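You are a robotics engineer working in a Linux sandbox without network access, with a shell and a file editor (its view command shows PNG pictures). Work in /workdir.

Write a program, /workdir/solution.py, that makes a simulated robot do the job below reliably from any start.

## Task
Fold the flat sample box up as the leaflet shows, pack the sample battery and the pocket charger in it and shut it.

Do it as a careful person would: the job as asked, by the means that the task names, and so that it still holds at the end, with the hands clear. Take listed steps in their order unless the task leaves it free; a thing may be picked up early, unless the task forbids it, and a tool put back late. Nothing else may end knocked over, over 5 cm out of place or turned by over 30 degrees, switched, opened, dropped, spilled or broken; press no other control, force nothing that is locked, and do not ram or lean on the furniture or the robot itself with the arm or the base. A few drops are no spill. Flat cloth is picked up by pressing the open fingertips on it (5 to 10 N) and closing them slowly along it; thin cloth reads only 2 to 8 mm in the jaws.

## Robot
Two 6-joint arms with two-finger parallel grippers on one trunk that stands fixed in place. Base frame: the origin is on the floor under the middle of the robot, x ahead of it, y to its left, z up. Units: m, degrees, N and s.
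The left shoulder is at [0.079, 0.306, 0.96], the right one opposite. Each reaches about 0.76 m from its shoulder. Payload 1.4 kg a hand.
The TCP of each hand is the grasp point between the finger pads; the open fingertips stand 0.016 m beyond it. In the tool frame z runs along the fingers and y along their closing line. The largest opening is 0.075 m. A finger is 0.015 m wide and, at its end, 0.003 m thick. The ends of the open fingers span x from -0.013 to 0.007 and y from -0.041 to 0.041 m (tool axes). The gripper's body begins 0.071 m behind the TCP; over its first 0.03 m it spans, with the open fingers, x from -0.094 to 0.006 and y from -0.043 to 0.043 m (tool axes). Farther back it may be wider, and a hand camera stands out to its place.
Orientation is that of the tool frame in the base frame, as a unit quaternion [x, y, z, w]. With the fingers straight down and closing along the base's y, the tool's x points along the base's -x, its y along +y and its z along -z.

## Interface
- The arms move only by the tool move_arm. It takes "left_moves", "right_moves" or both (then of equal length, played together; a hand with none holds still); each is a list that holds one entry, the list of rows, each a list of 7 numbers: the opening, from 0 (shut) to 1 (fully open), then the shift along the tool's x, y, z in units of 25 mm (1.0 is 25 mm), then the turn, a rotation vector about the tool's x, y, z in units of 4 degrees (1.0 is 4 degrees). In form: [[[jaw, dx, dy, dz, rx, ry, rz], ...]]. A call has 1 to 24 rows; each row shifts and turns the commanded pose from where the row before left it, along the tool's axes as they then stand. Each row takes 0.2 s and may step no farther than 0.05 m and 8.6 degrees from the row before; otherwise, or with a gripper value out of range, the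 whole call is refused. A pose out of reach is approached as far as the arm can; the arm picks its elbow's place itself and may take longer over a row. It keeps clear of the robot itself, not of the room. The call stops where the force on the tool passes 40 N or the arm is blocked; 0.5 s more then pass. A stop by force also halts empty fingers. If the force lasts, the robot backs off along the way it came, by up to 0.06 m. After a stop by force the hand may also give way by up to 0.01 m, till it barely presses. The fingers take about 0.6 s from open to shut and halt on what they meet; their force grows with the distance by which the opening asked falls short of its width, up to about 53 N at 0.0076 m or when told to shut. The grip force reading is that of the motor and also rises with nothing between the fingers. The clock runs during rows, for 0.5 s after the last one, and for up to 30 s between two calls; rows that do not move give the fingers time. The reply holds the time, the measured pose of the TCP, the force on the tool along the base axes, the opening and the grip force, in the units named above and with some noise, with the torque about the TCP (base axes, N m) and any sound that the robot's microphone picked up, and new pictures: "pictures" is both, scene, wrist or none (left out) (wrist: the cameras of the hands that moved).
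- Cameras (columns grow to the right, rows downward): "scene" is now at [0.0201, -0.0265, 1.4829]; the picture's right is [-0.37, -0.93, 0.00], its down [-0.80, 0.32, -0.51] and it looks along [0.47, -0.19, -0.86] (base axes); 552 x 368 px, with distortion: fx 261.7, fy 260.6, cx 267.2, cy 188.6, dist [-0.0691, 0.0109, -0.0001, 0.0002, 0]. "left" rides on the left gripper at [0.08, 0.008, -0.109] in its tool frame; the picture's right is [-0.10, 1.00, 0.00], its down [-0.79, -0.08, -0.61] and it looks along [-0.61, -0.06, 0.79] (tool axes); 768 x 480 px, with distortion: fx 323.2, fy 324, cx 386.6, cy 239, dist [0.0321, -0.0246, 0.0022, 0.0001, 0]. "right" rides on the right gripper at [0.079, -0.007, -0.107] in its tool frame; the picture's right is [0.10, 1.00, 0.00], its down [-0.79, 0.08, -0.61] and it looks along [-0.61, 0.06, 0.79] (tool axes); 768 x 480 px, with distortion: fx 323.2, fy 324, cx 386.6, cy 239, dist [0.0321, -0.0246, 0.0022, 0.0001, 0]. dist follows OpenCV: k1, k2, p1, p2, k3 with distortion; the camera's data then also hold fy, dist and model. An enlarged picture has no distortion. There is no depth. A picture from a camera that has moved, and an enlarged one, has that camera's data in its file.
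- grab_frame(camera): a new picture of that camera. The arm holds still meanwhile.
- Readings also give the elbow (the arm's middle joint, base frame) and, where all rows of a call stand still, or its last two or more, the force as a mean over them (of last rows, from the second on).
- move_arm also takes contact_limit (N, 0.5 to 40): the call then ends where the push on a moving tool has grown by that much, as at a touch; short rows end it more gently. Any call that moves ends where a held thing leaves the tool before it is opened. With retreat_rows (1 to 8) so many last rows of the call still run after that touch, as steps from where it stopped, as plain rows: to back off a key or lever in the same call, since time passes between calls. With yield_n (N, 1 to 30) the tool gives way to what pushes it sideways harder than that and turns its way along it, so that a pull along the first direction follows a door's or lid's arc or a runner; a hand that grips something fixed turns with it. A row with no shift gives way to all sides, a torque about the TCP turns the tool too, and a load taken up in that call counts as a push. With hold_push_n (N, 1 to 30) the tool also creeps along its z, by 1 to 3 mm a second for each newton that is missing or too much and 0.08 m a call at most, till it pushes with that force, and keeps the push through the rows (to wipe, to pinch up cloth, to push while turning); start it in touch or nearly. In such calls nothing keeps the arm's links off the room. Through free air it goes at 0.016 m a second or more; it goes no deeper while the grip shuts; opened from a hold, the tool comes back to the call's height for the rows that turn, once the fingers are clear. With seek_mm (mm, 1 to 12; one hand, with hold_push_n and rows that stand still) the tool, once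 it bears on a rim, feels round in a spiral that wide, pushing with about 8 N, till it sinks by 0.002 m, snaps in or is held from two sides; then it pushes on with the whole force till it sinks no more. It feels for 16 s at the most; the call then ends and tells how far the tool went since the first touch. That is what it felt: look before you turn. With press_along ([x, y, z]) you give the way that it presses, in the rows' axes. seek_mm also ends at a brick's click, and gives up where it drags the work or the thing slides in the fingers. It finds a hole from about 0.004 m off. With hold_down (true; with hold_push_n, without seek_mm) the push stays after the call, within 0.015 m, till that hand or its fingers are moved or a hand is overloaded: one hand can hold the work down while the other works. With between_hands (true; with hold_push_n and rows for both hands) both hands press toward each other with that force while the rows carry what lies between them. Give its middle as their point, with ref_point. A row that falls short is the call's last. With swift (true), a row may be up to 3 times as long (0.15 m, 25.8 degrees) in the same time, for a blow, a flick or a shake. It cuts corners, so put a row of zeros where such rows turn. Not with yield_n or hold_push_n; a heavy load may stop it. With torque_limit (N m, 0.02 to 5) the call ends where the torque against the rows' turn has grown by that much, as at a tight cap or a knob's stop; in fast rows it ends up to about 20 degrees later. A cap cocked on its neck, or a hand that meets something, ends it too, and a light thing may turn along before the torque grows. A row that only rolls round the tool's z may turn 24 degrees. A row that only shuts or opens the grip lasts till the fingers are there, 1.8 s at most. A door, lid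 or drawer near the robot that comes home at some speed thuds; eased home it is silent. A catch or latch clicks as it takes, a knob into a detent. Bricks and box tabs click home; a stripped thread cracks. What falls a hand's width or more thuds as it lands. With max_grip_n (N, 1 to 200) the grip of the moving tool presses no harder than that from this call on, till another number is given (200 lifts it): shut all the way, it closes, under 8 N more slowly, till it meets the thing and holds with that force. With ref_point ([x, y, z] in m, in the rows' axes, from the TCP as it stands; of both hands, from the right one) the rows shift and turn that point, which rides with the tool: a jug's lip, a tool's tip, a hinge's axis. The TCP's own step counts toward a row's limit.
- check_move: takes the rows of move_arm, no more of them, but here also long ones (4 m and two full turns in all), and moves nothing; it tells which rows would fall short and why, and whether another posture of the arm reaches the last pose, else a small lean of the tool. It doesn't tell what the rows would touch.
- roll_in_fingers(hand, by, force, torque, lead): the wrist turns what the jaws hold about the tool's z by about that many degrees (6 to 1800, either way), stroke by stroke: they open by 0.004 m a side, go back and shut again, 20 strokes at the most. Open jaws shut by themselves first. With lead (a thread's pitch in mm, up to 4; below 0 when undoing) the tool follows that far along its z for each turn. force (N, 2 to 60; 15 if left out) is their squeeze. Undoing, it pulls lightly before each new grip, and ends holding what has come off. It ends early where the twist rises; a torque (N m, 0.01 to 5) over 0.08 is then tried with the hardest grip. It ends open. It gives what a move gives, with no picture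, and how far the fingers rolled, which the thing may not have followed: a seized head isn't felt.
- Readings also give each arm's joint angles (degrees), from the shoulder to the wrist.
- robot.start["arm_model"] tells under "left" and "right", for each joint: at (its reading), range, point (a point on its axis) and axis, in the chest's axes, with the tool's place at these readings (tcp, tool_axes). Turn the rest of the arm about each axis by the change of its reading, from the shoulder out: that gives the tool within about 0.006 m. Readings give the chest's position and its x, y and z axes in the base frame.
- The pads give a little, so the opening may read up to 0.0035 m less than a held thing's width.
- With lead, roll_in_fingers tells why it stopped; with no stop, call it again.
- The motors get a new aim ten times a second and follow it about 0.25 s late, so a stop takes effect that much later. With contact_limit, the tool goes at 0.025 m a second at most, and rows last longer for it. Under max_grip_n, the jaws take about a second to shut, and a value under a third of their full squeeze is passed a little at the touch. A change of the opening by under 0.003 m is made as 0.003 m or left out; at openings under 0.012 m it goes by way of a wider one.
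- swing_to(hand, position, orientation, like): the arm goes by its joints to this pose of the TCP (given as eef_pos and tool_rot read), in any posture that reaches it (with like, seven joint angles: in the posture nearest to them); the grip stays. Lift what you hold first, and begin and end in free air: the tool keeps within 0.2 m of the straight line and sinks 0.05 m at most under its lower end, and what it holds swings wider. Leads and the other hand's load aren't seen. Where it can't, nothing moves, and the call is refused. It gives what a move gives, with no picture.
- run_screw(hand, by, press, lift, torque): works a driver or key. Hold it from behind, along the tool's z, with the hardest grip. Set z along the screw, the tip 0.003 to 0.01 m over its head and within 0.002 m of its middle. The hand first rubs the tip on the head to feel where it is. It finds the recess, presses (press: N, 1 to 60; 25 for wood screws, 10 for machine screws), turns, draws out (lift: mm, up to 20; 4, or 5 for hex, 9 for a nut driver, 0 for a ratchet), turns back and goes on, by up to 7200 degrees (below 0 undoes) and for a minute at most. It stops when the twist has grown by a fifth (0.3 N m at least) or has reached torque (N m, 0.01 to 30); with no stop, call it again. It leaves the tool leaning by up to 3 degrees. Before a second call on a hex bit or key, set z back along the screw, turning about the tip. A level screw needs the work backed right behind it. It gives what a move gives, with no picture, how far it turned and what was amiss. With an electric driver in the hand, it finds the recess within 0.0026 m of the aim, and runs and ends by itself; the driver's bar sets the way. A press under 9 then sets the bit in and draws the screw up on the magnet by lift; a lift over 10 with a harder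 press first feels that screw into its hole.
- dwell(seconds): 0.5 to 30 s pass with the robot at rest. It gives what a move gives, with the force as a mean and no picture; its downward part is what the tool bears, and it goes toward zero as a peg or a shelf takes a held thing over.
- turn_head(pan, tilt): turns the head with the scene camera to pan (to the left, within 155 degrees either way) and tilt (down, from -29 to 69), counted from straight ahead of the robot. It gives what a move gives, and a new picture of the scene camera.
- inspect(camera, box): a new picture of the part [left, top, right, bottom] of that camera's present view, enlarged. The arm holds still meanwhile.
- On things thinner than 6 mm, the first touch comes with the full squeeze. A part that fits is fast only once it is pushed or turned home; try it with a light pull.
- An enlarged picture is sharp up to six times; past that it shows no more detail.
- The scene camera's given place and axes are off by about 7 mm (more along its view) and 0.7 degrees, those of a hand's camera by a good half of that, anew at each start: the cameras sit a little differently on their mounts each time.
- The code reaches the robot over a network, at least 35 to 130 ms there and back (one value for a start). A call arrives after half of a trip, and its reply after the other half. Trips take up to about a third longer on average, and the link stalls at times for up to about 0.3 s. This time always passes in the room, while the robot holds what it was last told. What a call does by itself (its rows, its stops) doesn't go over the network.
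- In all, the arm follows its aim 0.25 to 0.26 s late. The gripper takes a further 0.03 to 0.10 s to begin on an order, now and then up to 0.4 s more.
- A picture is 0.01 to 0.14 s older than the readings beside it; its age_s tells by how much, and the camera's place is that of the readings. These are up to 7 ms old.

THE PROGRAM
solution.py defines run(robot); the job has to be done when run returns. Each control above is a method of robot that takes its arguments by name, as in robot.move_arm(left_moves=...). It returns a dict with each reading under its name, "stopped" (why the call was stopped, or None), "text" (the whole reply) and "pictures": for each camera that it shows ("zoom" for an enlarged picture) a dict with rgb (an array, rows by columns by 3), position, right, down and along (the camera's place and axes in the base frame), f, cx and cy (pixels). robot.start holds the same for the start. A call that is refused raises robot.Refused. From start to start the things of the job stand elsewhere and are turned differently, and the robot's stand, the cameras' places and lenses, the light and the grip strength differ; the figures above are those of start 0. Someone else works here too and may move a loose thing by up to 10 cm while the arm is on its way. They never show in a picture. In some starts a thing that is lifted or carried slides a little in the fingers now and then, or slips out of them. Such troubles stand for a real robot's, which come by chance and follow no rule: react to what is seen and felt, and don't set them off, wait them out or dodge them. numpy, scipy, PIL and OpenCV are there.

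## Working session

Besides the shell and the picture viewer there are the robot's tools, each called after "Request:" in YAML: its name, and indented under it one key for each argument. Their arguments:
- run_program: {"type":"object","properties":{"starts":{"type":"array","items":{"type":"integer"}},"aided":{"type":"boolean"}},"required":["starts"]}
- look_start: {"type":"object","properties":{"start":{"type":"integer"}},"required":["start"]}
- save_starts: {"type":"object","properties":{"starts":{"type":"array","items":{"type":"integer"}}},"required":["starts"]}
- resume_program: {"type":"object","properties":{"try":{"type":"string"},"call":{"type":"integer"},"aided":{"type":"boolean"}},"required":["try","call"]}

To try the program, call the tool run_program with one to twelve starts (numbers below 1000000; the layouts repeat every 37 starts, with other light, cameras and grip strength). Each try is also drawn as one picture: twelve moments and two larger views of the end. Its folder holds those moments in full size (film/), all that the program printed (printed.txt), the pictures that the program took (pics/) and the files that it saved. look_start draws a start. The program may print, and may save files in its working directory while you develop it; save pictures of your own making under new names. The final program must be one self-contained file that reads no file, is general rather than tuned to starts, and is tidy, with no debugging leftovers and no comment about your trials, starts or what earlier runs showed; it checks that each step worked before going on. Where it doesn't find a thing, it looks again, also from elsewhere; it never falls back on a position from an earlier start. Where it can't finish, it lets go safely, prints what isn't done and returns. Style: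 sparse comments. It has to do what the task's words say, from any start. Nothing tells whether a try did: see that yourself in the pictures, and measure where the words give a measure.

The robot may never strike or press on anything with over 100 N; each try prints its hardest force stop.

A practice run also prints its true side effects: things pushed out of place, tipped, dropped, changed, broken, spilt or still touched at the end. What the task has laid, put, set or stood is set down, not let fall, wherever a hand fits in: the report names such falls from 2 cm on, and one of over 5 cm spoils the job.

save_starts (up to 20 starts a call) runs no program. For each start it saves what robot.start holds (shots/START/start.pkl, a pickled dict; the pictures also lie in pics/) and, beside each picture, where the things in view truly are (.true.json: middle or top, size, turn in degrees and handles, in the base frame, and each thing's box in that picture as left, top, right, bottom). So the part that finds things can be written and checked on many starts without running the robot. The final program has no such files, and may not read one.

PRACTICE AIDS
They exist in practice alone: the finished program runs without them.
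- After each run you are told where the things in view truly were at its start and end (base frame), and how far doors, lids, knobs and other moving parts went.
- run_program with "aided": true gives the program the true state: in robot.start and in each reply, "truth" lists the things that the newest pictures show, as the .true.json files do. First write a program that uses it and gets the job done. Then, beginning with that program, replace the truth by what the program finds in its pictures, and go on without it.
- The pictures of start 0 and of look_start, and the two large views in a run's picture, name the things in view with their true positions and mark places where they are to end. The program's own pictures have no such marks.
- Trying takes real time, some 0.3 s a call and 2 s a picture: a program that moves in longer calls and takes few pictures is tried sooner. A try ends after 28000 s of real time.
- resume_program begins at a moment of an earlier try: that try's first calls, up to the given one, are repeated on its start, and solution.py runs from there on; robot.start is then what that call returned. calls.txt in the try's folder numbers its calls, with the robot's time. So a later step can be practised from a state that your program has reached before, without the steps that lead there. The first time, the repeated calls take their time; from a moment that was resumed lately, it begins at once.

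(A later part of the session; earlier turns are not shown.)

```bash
    steps = ((goal, 0.1), (135, 0.1), (120, 0.2), (105, 0.2), (92, 0.3), (90, 0.4))
    return [grip(angle).but(jaw=jaw) for angle, jaw in steps]


def fold_ear(cell, end, sx):
    box, side, ear = cell.box, part('side', sx), part('front ear' if end < 0 else 'back ear', sx)
    if end > 0:
        arm, hold, upright, lean = cell.left, side_hold(cell, -sx), 90, 4 if sx > 0 else -14
    elif sx > 0:
        arm, hold, upright, lean = cell.right, floor_hold(cell, -0.016, 0.049, tool(-74, 42, 21)), 87, 0
    else:
        arm, hold, upright, lean = cell.right, floor_hold(cell, 0.012, 0.05, tool(-92, 41, -58)), 87, 0

    def grip(angle, wall=upright):
        bent = box.bent((side, ear), wall, angle)
        up, away, _ = box.bent((side, ear), upright, max(angle, first)).axes(ear) * sx
        return Pose(bent.at(ear, 0.1235 * sx, 0.108 * end), tool_axes(away * end, -up) @ rot(Y, lean), PINCH)

    first = max(box[ear], 25 if end > 0 > sx else 12)
    bend = [grip(angle) for angle in np.linspace(first, 152, 11)]
    ease = eased(grip, 152) + [grip(90, box[side]).but(jaw=0.4)]
    take = grip(box[ear], box[side]).but(jaw=0.5)
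    crease(cell, arm, hold, take, -0.035 * take.R[:, 2], bend, ease, [box.bent(ear, 90), box.bent(ear, 150)])


def lift_front(cell):
    box, arm, hold = cell.box, cell.right, floor_hold(cell, 0, 0.025, tool(-90, 46, -65))

    def rim(angle):
        give = min(11, angle / 2)
        return box.bent(FRONT, angle, give, give).at('inner wall', 0.015, -0.1892, -CARD)

    def push(angle):
        force = sincos(angle + 15)[1] * Z - 2.5 * lever.u
        return lever.under(angle, min(0.014, 0.005 + angle / 5e3), force, 1 if angle < 45 else 0.5)

    lever = Lever(box, -Y, 0, rim)
    way = [(angle, push(angle)) for angle in (15, 25, 35, 50, 65, 78, 84)]
    lever.lift(cell, arm, hold, 12, 4.5, 1.5, (2, 4, 5), way, [box.bent(FRONT, 90, 10, 10)],
               box.at('inner wall', 0, -0.1892)[2])
    cell.wait(5)
    ease = [lever.under(angle, 0.012, jaw=0.5) for angle in (75, 60, 45, 35)]
    cell.go({arm: ease + [ease[-1].but(0.06 * Z)], hold.arm: [hold.pressed(12)]}, step=0.015)
    hold.leave()


def roll_front(cell):
    """Rolls the inner wall in over the ears, and presses its tabs home."""
    box, arm = cell.box, cell.right
    hold = Hold(cell, cell.left, 'far side', (0.086, 0.03, 0.034), tool(-90, 36))
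    front, top, inner = (box[name] for name in FRONT)

    def push(angles, force=0, azimuth=-70, tilt=22, jaw=1, lean=0):
        bent = box.bent(FRONT, *np.maximum(angles, (0, min(top, 52), min(inner, 22))))
        return Pose(bent.at('inner wall', -0.043, -0.1736, -0.003),
                    box.B @ tool(azimuth, lean) @ rot(X, -tilt), jaw, bent.axes('inner wall')[2] * force,
                    vec(-0.005 * azimuth / 70, jaw * OPENING / 2, 0))

    def at_wall(x, z, jaw=0, rock=0, press=0):
        return Pose(box.at('floor', x, -0.063, z), box.B @ rot(X, rock) @ tool(0, 15), jaw, -press * Z)

    if cell.rolled():
        way = [at_wall(-0.043, 0.08, 0.6), at_wall(-0.043, 0.018, 0.6)]
    else:
        ready = push((front - 5, top, inner))
        away = -0.03 * box.B[:, 1] - 0.007 * Z if top + inner < 40 else 0.03 * Z
        way = [ready.but(away), ready, push((max(front, 65), 5, 5), 1), push((88, 10, 10), 2),
               push((88, 25, 15), 2.5), push((88, 40, 15), 3)]
        # The hand's other finger brings the near side upright before the wall wraps its ear.
        way += [push((88, 52, 18), 3.5, tilt=22 + 10 * u, jaw=1 - 0.33 * u) for u in (0, 0.33, 0.66, 1, 1, 1)]
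        way += [push((90, 70, 20), 4, tilt=30, jaw=0.67)] * 2
        way += [push((90, 82, 22), 4.5, *turned) for turned in (
            (-70, 25, 0.64), (-70, 25, 0.64), (-70, 20, 0.9), (-70, -6, 1), (-35, -8, 1, 8), (0, 0, 1, 15))]
        way += [push(angles, 4, 0, 0, jaw, 15) for angles, jaw in (
            ((90, 88, 40), 1), ((90, 90, 60), 0.9), ((90, 90, 75), 0.6))]
    pinch = [at_wall(-0.043, 0.018, 0, rock) for rock in [0] * 8 + [10] * 3 + [-10] * 3 + [0] * 2]
    pinch += [at_wall(-0.043, 0.018, 0.4)] * 3 + [at_wall(-0.043, 0.08, 0.4)]

    def press(x, force):
        return [at_wall(x, z, 0, 0, share * force) for z, share in (
            (0.08, 0), (0.08, 0), (0.068, 0), (0.06, 0), (0.06, 0.25), (0.06, 0.6), (0.06, 0.6),
            (0.06, 1), (0.06, 1), (0.06, 1), (0.06, 0), (0.08, 0))]

    hold.make_room(way + pinch[8:14:3] + press(-0.02, 20)[::4], [box.bent(FRONT, 90, 50, 15)])
    cell.approach({hold.arm: hold.hover(), arm: way[0]})
    hold.land(8)
    cell.go({arm: way + pinch, hold.arm: [hold.pressed(8, -box.B[:, 1])]}, step=0.012, turn=5)
    for x, force in ((-0.02, 20), (-0.045, 22), (-0.01, 26)):
        if cell.clicks < 2:
            cell.go({arm: press(x, force)}, step=0.012)
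    hold.leave()


def lift_lid(cell):
    """Raises the flap's edge far enough for a finger to pass under it."""
    box, arm, hold = cell.box, cell.left, side_hold(cell, -1)

    def rim(angle):
        give = min(0.6 * angle, 22)
        return box.bent(BACK, angle, give, give / 3).at('flap', 0.015, 0.2978, -CARD)

    def push(angle):
        force = sincos(angle + 15)[1] * Z - 2 * lever.u
        return lever.under(angle, min(0.014, 0.005 + angle / 3e3), force)

    lever = Lever(box, Y, 0, rim)
    way = [(angle, push(angle)) for angle in (11, 19, 27, 34)]
    lever.lift(cell, arm, hold, 10, 4.5, 1.5, (1.5, 3.1, 3.8), way, [box], box.at('flap', 0, 0.2978)[2])
    cell.wait(8)
    ease = [lever.under(angle, 0.012).but(0.01 * lever.u) for angle in (27, 19, 8)]
    cell.go({arm: ease + [ease[-1].but(0.02 * lever.u + 0.05 * Z)], hold.arm: [hold.pressed(10)]}, step=0.015)
    hold.leave()


def flap_grip(box, rock, pitch=0):
    point = box.at('flap', 0, 0.272)
    point[2] = max(point[2], TABLE + 0.022)
    across, outward, _ = box.bent('flap', max(box['flap'], pitch - box['back wall'] - box['lid'])).axes('flap')
    return Pose(point, tool_axes(-across, -outward) @ rot(Y, -rock), PINCH)


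def fold_back(cell):
    box = cell.box

    def grip(back, lid):
        return flap_grip(box.bent(BACK, back, lid, 0), 20, 30)

    take = flap_grip(box, 20, 30).but(jaw=0.55)
    way = [angles for angles in ((20, 14), (35, 10), (50, 8), (65, 6), (80, 5), (91, 4))
           if angles[0] > box['back wall']]
    bend = [take.but(jaw=PINCH)] + [pose.but(force=-1.5 * pose.R[:, 2]) for pose in itertools.starmap(grip, way)]
    ease = [grip(back, 5) for back in (78, 66, 54)] + [grip(50, 5).but(jaw=0.5)]
    crease(cell, cell.left, side_hold(cell, -1), take, 0.04 * box.axes('flap')[1], bend, ease, [box])


def fold_wing(cell, sx):
    box, wing = cell.box, part('wing', sx)
    first, goal, lean = max(box[wing], 12 if sx > 0 else 25), 154, 9

    def grip(angle):
        back = np.interp(angle, (first, first + 40), (box['back wall'], max(box['back wall'], 50)))
        raised = box.bent('back wall', back)
        outward, along, normal = raised.bent(wing, max(angle, first)).axes(wing)
        R = rot(cross(outward * sx, -along), lean) @ tool_axes(-outward * sx, -along)
        return Pose(raised.bent(wing, angle).at(wing, 0.118 * sx, 0.208), R, PINCH)

    take = grip(box[wing]).but(jaw=0.6)
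    bend = [grip(angle) for angle in np.linspace(first, goal, 10)]
    crease(cell, cell.left, side_hold(cell, -1), take, 0.045 * box.axes(wing)[1], bend,
           eased(grip, goal), [box])


def fold_flap(cell):
    box = cell.box

    def grip(angle):
        back = min(box['back wall'], 134 - box['lid'] - angle)
        return flap_grip(box.bent(('back wall', 'flap'), back, angle), 30)

    take = grip(box['flap']).but(jaw=0.6)
    bend = [grip(angle) for angle in np.linspace(box['flap'], 106, 9)]
    ease = [grip(90), grip(75), grip(62), grip(62).but(jaw=0.5)]
    crease(cell, cell.left, side_hold(cell, -1), take, 0.04 * box.axes('flap')[1], bend, ease, [box])


def shut(cell):
    """The left hand swings the lid over while the right one steadies the box and tucks the flap in."""
    box, left, right = cell.box, cell.left, cell.right
    B, ahead = box.B, box.B[:, 1]

    def swing(back, lid, reach, tilt=None, force=0, backstop=0):
        """One finger on the lid; the other comes to lie behind the back wall."""
        bent = box.bent(BACK, back, lid)
        point = bent.at('lid', 0, 0.1244 + reach, -0.003)
        if tilt is None:
            tilt = np.degrees(np.arccos((0.0705 - (point - box.at('floor', 0, 0)) @ ahead) / 0.078))
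        return Pose(point, B @ rot(X, -tilt) @ tool(0, 20), 1,
                    bent.axes('lid')[2] * force - ahead * backstop, -0.039 * Y)

    def over(lid, force, backstop):
        return swing(90, lid, 0.052, None, force, backstop)

    def steady(force=0):
        return Pose(box.at('floor', 0, -0.07, 0.043), B @ rot(X, 62) @ tool(0, 15), 0, ahead * force)

    def tuck(lid, flap, force=0, reach=0.038, off=0):
        bent = box.bent(BACK, 90, lid, flap)
        R = B @ rot(X, np.interp(flap, (65, 105), (30, 48))) @ tool(0, 15)
        return Pose(bent.at('flap', 0, 0.2475 + reach, -0.003 - off), R, 0, bent.axes('flap')[2] * force)

    def on_lid(lid, force=0):
        point = box.bent(BACK, 90, lid).at('lid', 0, 0.232, -0.002)
        return Pose(point, B @ rot(X, 45) @ tool(0, 15), 0, -force * Z)

    def flush(up, force=0):
        """One finger on the lid and one on the wall's top, which stops it level."""
        return Pose(box.at('floor', 0, -0.051, 0.0595 + up), B @ tool(0, 15), 0.3, -force * Z)

    def both(*pairs):
        cell.go(dict(zip((left, right), map(list, zip(*pairs)))), step=0.012, turn=5)

    back, lid, flap = (box[name] for name in BACK)
    if back < 80 or lid < 66:
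        touch = swing(back, lid, 0.108, 70)
        cell.approach({left: touch.but(0.04 * ahead), right: steady().but(-0.025 * ahead)})
        both((touch, steady()), (swing(max(back, 60), max(lid, 8), 0.105, 70, 1), steady(0.5)),
             (swing(80, max(lid, 14), 0.1, 70, 1.5), steady(1)),
             (swing(90, max(lid, 18), 0.085, 70, 2), steady(1.5)),
             (swing(90, 26, 0.065, 70, 3), steady(2.5)), (swing(90, 38, 0.056, 66, 3.5), steady(2.5)),
             (swing(90, 45, 0.054, 62, 3.5), steady(1.5)), (over(51, 3.5, 0), steady(1.5)))
        ready = tuck(52, flap, off=0.018)
        cell.go({right: [steady(), steady().but(-0.05 * ahead), ready.but(-0.04 * ahead), ready]})
        both(*[(over(52, 2, backstop), tuck(*flap_push)) for backstop, *flap_push in (
            (0.3, 53, flap + 8, 0.8, 0.039), (1, 55, 80, 2.2, 0.039), (2, 57, 92, 3.4),
            (3, 57, 104, 4.2, 0.037), (3.4, 58, 110, 4.4, 0.036), (3.4, 58, 110, 4.4, 0.036))])
        both(*[(over(lid, 2, 3.4), tuck(lid + 1, 108, 4.3, 0.034)) for lid in (61, 66, 70, 70)])
        free = tuck(70, 100, 0, 0.032)
        clear = free.but(0.015 * Z - 0.03 * ahead)
        both(*[(over(70, 4, 0.5), pose) for pose in (
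            free, clear, on_lid(70).but(0.02 * Z - 0.03 * ahead), on_lid(70).but(0.008 * Z),
            on_lid(72), on_lid(76, 3))])
        cell.go({left: [over(70, 0, 0), over(70, 0, 0).but(0.04 * Z + 0.06 * ahead)]})
        cell.go({right: [on_lid(82, 5), on_lid(86, 5), on_lid(86, 5), on_lid(86), flush(0.03)]}, step=0.012)
    else:
        cell.approach({right: flush(0.07)})
    cell.go({right: [flush(0.012), flush(0), flush(0, 5)] + [flush(0, 12)] * 3 + [flush(0), flush(0.05)]},
            step=0.012)
E
cat > src/g_job.py <<'E'
def reaching(arm, point):
    """A tool orientation in which the arm can press on that point."""
    x, y = point[:2] - arm.point[0, :2]
    return tool(np.degrees(np.arctan2(y, x)), np.interp(np.hypot(x, y), (0.3, 0.45, 0.7), (10, 15, 55)))


def drag(cell, paths, press):
    """Presses closed fingertips on the first point of each path and draws them along it."""
    turns = {arm: reaching(arm, max(path, key=lambda p: np.linalg.norm(p - arm.point[0])))
             for arm, path in paths.items()}
    down = -press * Z
    starts = {arm: Pose(path[0], turns[arm], 0) for arm, path in paths.items()}
    yield {arm: pose.but(0.04 * Z) for arm, pose in starts.items()}
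    cell.go({arm: [pose.but(0.015 * Z), pose.but(0.005 * Z), pose, pose.but(force=down / 2),
                   pose.but(force=down)] for arm, pose in starts.items()}, step=0.012)
    ways = {}
    for arm, path in paths.items():
        way = [Pose(b, turns[arm], 0, down + 0.35 * press * (b - a) / (np.linalg.norm(b - a) + 0.001))
               for a, b in zip(path, path[1:])]
        ways[arm] = way + way[-1:] * 2
    cell.go(ways, step=0.012)
    ends = {arm: Pose(*arm.real()) for arm in paths}
    cell.go({arm: [pose.but(force=down), pose, pose, pose.but(0.04 * Z)] for arm, pose in ends.items()})


def between(box, place, count=7):
    return [box.moved(x) for x in np.linspace(box.place, place, count)]


def slide_item(cell, item, goal):
    arm = cell.left if item.place[1] > 0 else cell.right
    path = list(np.linspace(*(vec(*p[:2], TABLE + item.size[2]) for p in (item.place, goal)), 3))
    for hover in drag(cell, {arm: path}, 6):
        cell.travel(hover)
        seen = cell.spot(item, arm)
        if seen is None or np.linalg.norm((seen.place - item.place)[:2]) > 0.015:
            raise Hitch(f'the {item.name} has moved')
    item.place = vec(*goal, item.place[2])
    cell.park()
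    cell.find(item)


def distances(points, cloud):
    return np.linalg.norm(points[:, None, :2] - cloud[:, :2], axis=2).min(1)


def free_spot(cell, item, cloud):
    """The nearest spot for the item that is in easy reach and well away from the cloud."""
    spots, side = cell.table.spots, np.sign(item.place[1])
    others = [other.cloud() for other in cell.placed_items() if other is not item]
    clearance = distances(spots, np.concatenate([cloud, cell.table.wall] + others))
    reach = np.linalg.norm(spots - (0.06, 0.3 * side), axis=1)
    cost = (np.linalg.norm(spots - item.place[:2], axis=1) + 20 * np.maximum(0.105 - clearance, 0)
            + 5 * np.maximum(np.abs(reach - 0.35) - 0.1, 0))
    return spots[cost.argmin()]


def move_box(cell, place):
    box, steps = cell.box, between(cell.box, place)
    if box['near side'] > 70:
        hold = side_hold(cell, -1)
        cell.approach({hold.arm: hold.hover()})
        hold.land(1)
        way = []
        for cell.box in steps:
            hold = side_hold(cell, -1)
            way.append(hold.pressed(1))
        cell.go({hold.arm: way + way[-1:]}, step=0.012, turn=4)
        hold.leave()
    else:
        paths = {}
        for arm, ys in ((cell.left, (0.22, 0.19, 0.15, 0.1)), (cell.right, (-0.16, -0.1, -0.05))):
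            options = [[step.at('floor', x, y, CARD) for step in steps] for y in ys for x in (0, 0.05)]
            paths[arm] = next((path for path in options if all(
                max(cell.table.edge + 0.03, 0.27) < point[0] < 0.6 for point in path)), options[-1])
        for hover in drag(cell, paths, 8):
            cell.approach(hover)
        cell.box = steps[-1]
    cell.park()
    cell.see()


def work_place(cell, yaw):
    """A place for the box in reach of both hands, clear of the leaflet and the table's edge."""
    edge, wall = cell.table.edge, cell.table.wall
    xs = np.arange(0.35, 0.44, 0.002)
    leaflet = wall[np.abs(wall[:, 1]) < 0.2, 0].min()
    cost = (np.abs(xs - 0.39) + 10 * np.maximum(edge + 0.078 - xs, 0) + 5 * np.maximum(xs + 0.175 - leaflet, 0)
            + 3 * np.maximum(0.018 - np.abs(xs - 0.15 - edge), 0))
    return vec(xs[cost.argmin()], -0.048, yaw)


def arrange(cell, yaw):
    """Clears the items out of the way and brings the box to its work place."""
    place = work_place(cell, yaw)
    swept = np.concatenate([box.cloud() for box in between(cell.box, place, 5) + [Box(vec(*place[:2], 0))]])
    for item in cell.items:
        if not packed(cell, item):
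            cell.find(item)
            for _ in range(3):
                if distances(item.cloud(), swept).min() < 0.035:
                    slide_item(cell, item, free_spot(cell, item, swept))
    for tolerance in (1, 1, 1.5, 2):
        if (np.abs(cell.box.place - place) > tolerance * vec(0.009, 0.012, 3)).any():
            move_box(cell, place)


def packed(cell, item):
    if item.place is None:
        return False
    corners = (item.cloud()[:, :3] - cell.box.at('floor', 0, 0)) @ cell.box.B
    return (np.abs(corners[:, :2]) < (0.08, 0.059)).all()


def grasp(cell, arm, item):
    """A grasp across the item that is in reach and clear of the rest, or None."""
    obstacles = np.r_[cell.box.cloud(), cell.table.wall]
    other = cell.other(arm)
    other, options = other.body(other.aim, other.jaw), []
    for azimuth in wrap(item.place[2] + vec(0, 180)):
        pose = Pose(vec(*item.place[:2], TABLE + 0.004), tool(azimuth), 1)
        (q, miss), above = arm.solve(pose.tip, pose.R), arm.solve(pose.tip + 0.05 * Z, pose.R)[1]
        if max(miss, above) < 0.002 and room(arm.body(q, 1), other, obstacles) > 0.01:
            options.append((abs(azimuth + 30 * arm.side), pose))
    return min(options, key=lambda option: option[0])[1] if options else None


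def pack(cell, item):
    cell.find(item)
    box, arm = cell.box, cell.left if item.place[1] > cell.box.place[1] else cell.right
    if not grasp(cell, arm, item):
        slide_item(cell, item, free_spot(cell, item, box.cloud()))
    for _ in range(3):
        if not (pose := grasp(cell, arm, item)):
            raise Hitch(f'the {item.name} cannot be gripped where it lies')
        cell.travel({arm: pose.but(0.05 * Z)})
        if not (seen := cell.spot(item, arm, 0.16)):
            raise Hitch(f'the {item.name} has moved')
        shift, item.place = seen.place - item.place, seen.place
        if np.linalg.norm(shift[:2]) < 0.012 and abs(wrap(shift[2], 180)) < 12:
            break
    pose = grasp(cell, arm, item) or pose
    berth = Pose(box.at('floor', item.berth, 0.004, 0.0055), box.B @ tool(-90 * arm.side), 0)

    def check_grip():
        if abs(arm.width - item.size[1] + 0.001) > 0.006:
            raise Hitch(f'the {item.name} is not in the hand')

    cell.go({arm: [pose.but(0.015 * Z), pose, pose]})
    cell.go({arm: [pose.but(jaw=0)] * 7}, max_grip_n=25)
    check_grip()
    item.place = None
    cell.go({arm: [pose.but(0.03 * Z, 0)]})
    cell.travel({arm: berth.but(0.085 * Z)})
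    check_grip()
    cell.go({arm: [berth.but(0.01 * Z), berth] + [berth.but(force=-2 * Z)] * 2}, step=0.015)
    opened = berth.but(jaw=(item.size[1] + 0.008) / OPENING)
    cell.go({arm: [opened] * 3 + [opened.but(0.085 * Z)]}, max_grip_n=200)
    item.place = vec(*berth.tip[:2], box.place[2] + 90)
    cell.park()
    cell.find(item)


Step = collections.namedtuple('Step', 'name done action yaw creases')


def plan(cell):
    """The leaflet's steps in order, each with the test that it is done."""
    def folded(name, angle):
        return lambda: cell.box[name] > angle

    def fold(name, angle, action, *arguments, yaw=0, creases=None):
        return Step(f'the {name}', folded(name, angle), lambda: action(cell, *arguments), yaw,
                    creases or [(name,)])

    def calibration(count, yaw):
        return Step('the calibration', lambda: min(arm.sightings for arm in cell.arms) >= count,
                    lambda: cell.calibrate(count), yaw, [])

    def packing(item):
        return Step(f'packing the {item.name}', lambda: packed(cell, item), lambda: pack(cell, item), 7, [])

    steps = [calibration(2, None), calibration(5, 0)]
    for sx in (1, -1):
        steps += [fold(part('side', sx), 42, lift_side, sx), fold(part('side', sx), 72, set_side, sx)]
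    steps += [fold(part('front ear', sx), 76, fold_ear, -1, sx) for sx in (1, -1)]
    steps += [fold('front wall', 35, lift_front, creases=[FRONT]),
              Step('the inner wall', cell.rolled, lambda: roll_front(cell), 0, [FRONT]),
              Step('the tabs', lambda: cell.clicks >= 2, lambda: roll_front(cell), 0, [FRONT])]
    steps += [fold(part('back ear', sx), 76, fold_ear, 1, sx) for sx in (1, -1)]
    steps += [Step('lifting the lid', lambda: cell.box.at('flap', 0, 0.2978)[2] > TABLE + 0.016
                   or cell.box['back wall'] > 20, lambda: lift_lid(cell), 0, [BACK[:2]]),
              fold('back wall', 22, fold_back, creases=[BACK[:2]]),
              fold('far wing', 80, fold_wing, 1, yaw=22), fold('near wing', 80, fold_wing, -1, yaw=7),
              fold('flap', 50, fold_flap, yaw=7)]
    steps += [packing(item) for item in cell.items]
    return steps + [Step('shutting the lid', lambda: cell.box['back wall'] > 82 and cell.box['lid'] > 85,
                         lambda: shut(cell), 7, [BACK])]


def attempt(cell, action):
    """Runs the action and parks the arms; after a hitch it lets go first."""
    for _ in range(3):
        try:
            action()
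            return cell.park()
        except Hitch as hitch:
            print('Hitch:', hitch)
            cell.let_go()
            action = cell.reset_commands


def work(cell):
    """Takes the first step that is not done, till none is left; gives those that are left."""
    steps, tries = plan(cell), collections.Counter()
    while undone := [step for step in steps if not step.done()]:
        step = undone[0]
        tries[steps.index(step)] += 1
        if tries[steps.index(step)] > 5:
            break

        def act():
            if step.yaw is not None:
                arrange(cell, step.yaw)
            step.action()

        attempt(cell, act)
        attempt(cell, lambda: cell.see(*step.creases))
    return list(dict.fromkeys(step.name for step in undone))


def run(robot):
    cell = Cell(robot)
    attempt(cell, cell.reset_commands)
    for _ in range(3):
        if cell.table is None:
            attempt(cell, cell.survey)
    undone = work(cell) if cell.table else ['all of the job']
    print('Not done: ' + ', '.join(undone) + '.' if undone else 'The box is folded, packed and shut.')
E
./build; cd dev; python3 - <<'E'
s=open('t3.py').read()
s=s.replace("np.ones(3),arms","arms").replace("px((tb.edge[0]-.5*tb.edge[1],-.5)),px((tb.edge[0]+.5*tb.edge[1],.5))","px((tb.edge,-.5)),px((tb.edge,.5))")
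open('t3.py','w').write(s)
E
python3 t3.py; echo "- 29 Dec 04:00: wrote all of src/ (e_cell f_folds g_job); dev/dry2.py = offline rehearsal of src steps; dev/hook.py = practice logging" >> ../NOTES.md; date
```

```text
0 box [  3. -21.] 0.0 0.92 batt [  4. -26.] 2 0.88 char [  2. -22.] -5 0.76 0.312 0.4
2 box [12.  2.] -0.5 0.96 batt [20.  6.] 1 0.95 char [ 7. -2.] 0 0.69 0.22 0.4
4 box [-8.  7.] -1.0 0.95 batt [ 5. 11.] -4 0.94 char [-15.   5.] 1 0.59 0.254 0.4
9 box [10.  2.] 1.1 0.94 batt [10. 10.] 1 0.95 char [15.  0.] 11 0.78 0.268 0.4
11 box [-14.   8.] 1.1 0.9 batt [-17.   7.] 4 0.92 char [-9. 12.] -6 0.77 0.352 0.4
17 box [5. 2.] -0.2 0.95 batt [10.  5.] 4 0.93 char [2. 2.] 2 0.66 0.314 0.4
18 box [6. 7.] -1.2 0.91 batt [10.  8.] 1 0.94 char [ 2. 11.] 10 0.76 0.2 0.4
12 box [13.  8.] 0.6 0.97 batt [15. 16.] 1 0.95 char [9. 5.] 2 0.85 0.27 0.4
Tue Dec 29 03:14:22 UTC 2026
```

```bash
cd /workdir && ls && wc -l src/*.py && cat build && ls dev
```

```text
build
dev
mk
pics
runs
shots
solution.py
src
start0
  231 src/a_arm.py
  171 src/b_rig.py
  153 src/c_box.py
  249 src/d_sight.py
  178 src/e_cell.py
  397 src/f_folds.py
  239 src/g_job.py
 1618 total
#!/bin/bash
# ./build [hook]: solution.py from src/ (+ a practice hook)
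cd /workdir; python3 - "$@" <<'P'
import glob,sys
s='\n\n'.join(open(f).read() for f in sorted(glob.glob('src/*.py')))
open('dev/S.py','w').write(s)
if len(sys.argv)>1: s+='\n\n'+open('dev/hook.py').read()+'\n'+sys.argv[1].replace('\\n','\n')+'\n'
open('solution.py','w').write(s)
P
L.py
S.py
aid.py
an1.py
an10.py
an2.py
an3.py
an4.py
an5.py
an6.py
an7.py
an8.py
an9.py
box.py
cal_fit.pkl
core.py
dry.py
e1.py
e10.py
e11.py
e12.py
e13.py
e14.py
e15.py
e16.py
e17.py
e18.py
e19.py
e2.py
e20.py
e21.py
e3.py
e4.py
e5.py
e6.py
e7.py
e8.py
e9.py
geo.py
hook.py
lib0.py
lib1.py
meet.pkl
meetF.pkl
meetx.pkl
o1.py
o10.py
o11.py
o12.py
o13.py
o14.py
o15.py
o2.py
o3.py
o4.py
o5.py
o6.py
o7.py
o8.py
o9.py
plan.py
rect.py
s1.py
sheet.py
steps.py
sup.pkl
t1.py
t2.py
t3.py
v1.py
vis0.py
```

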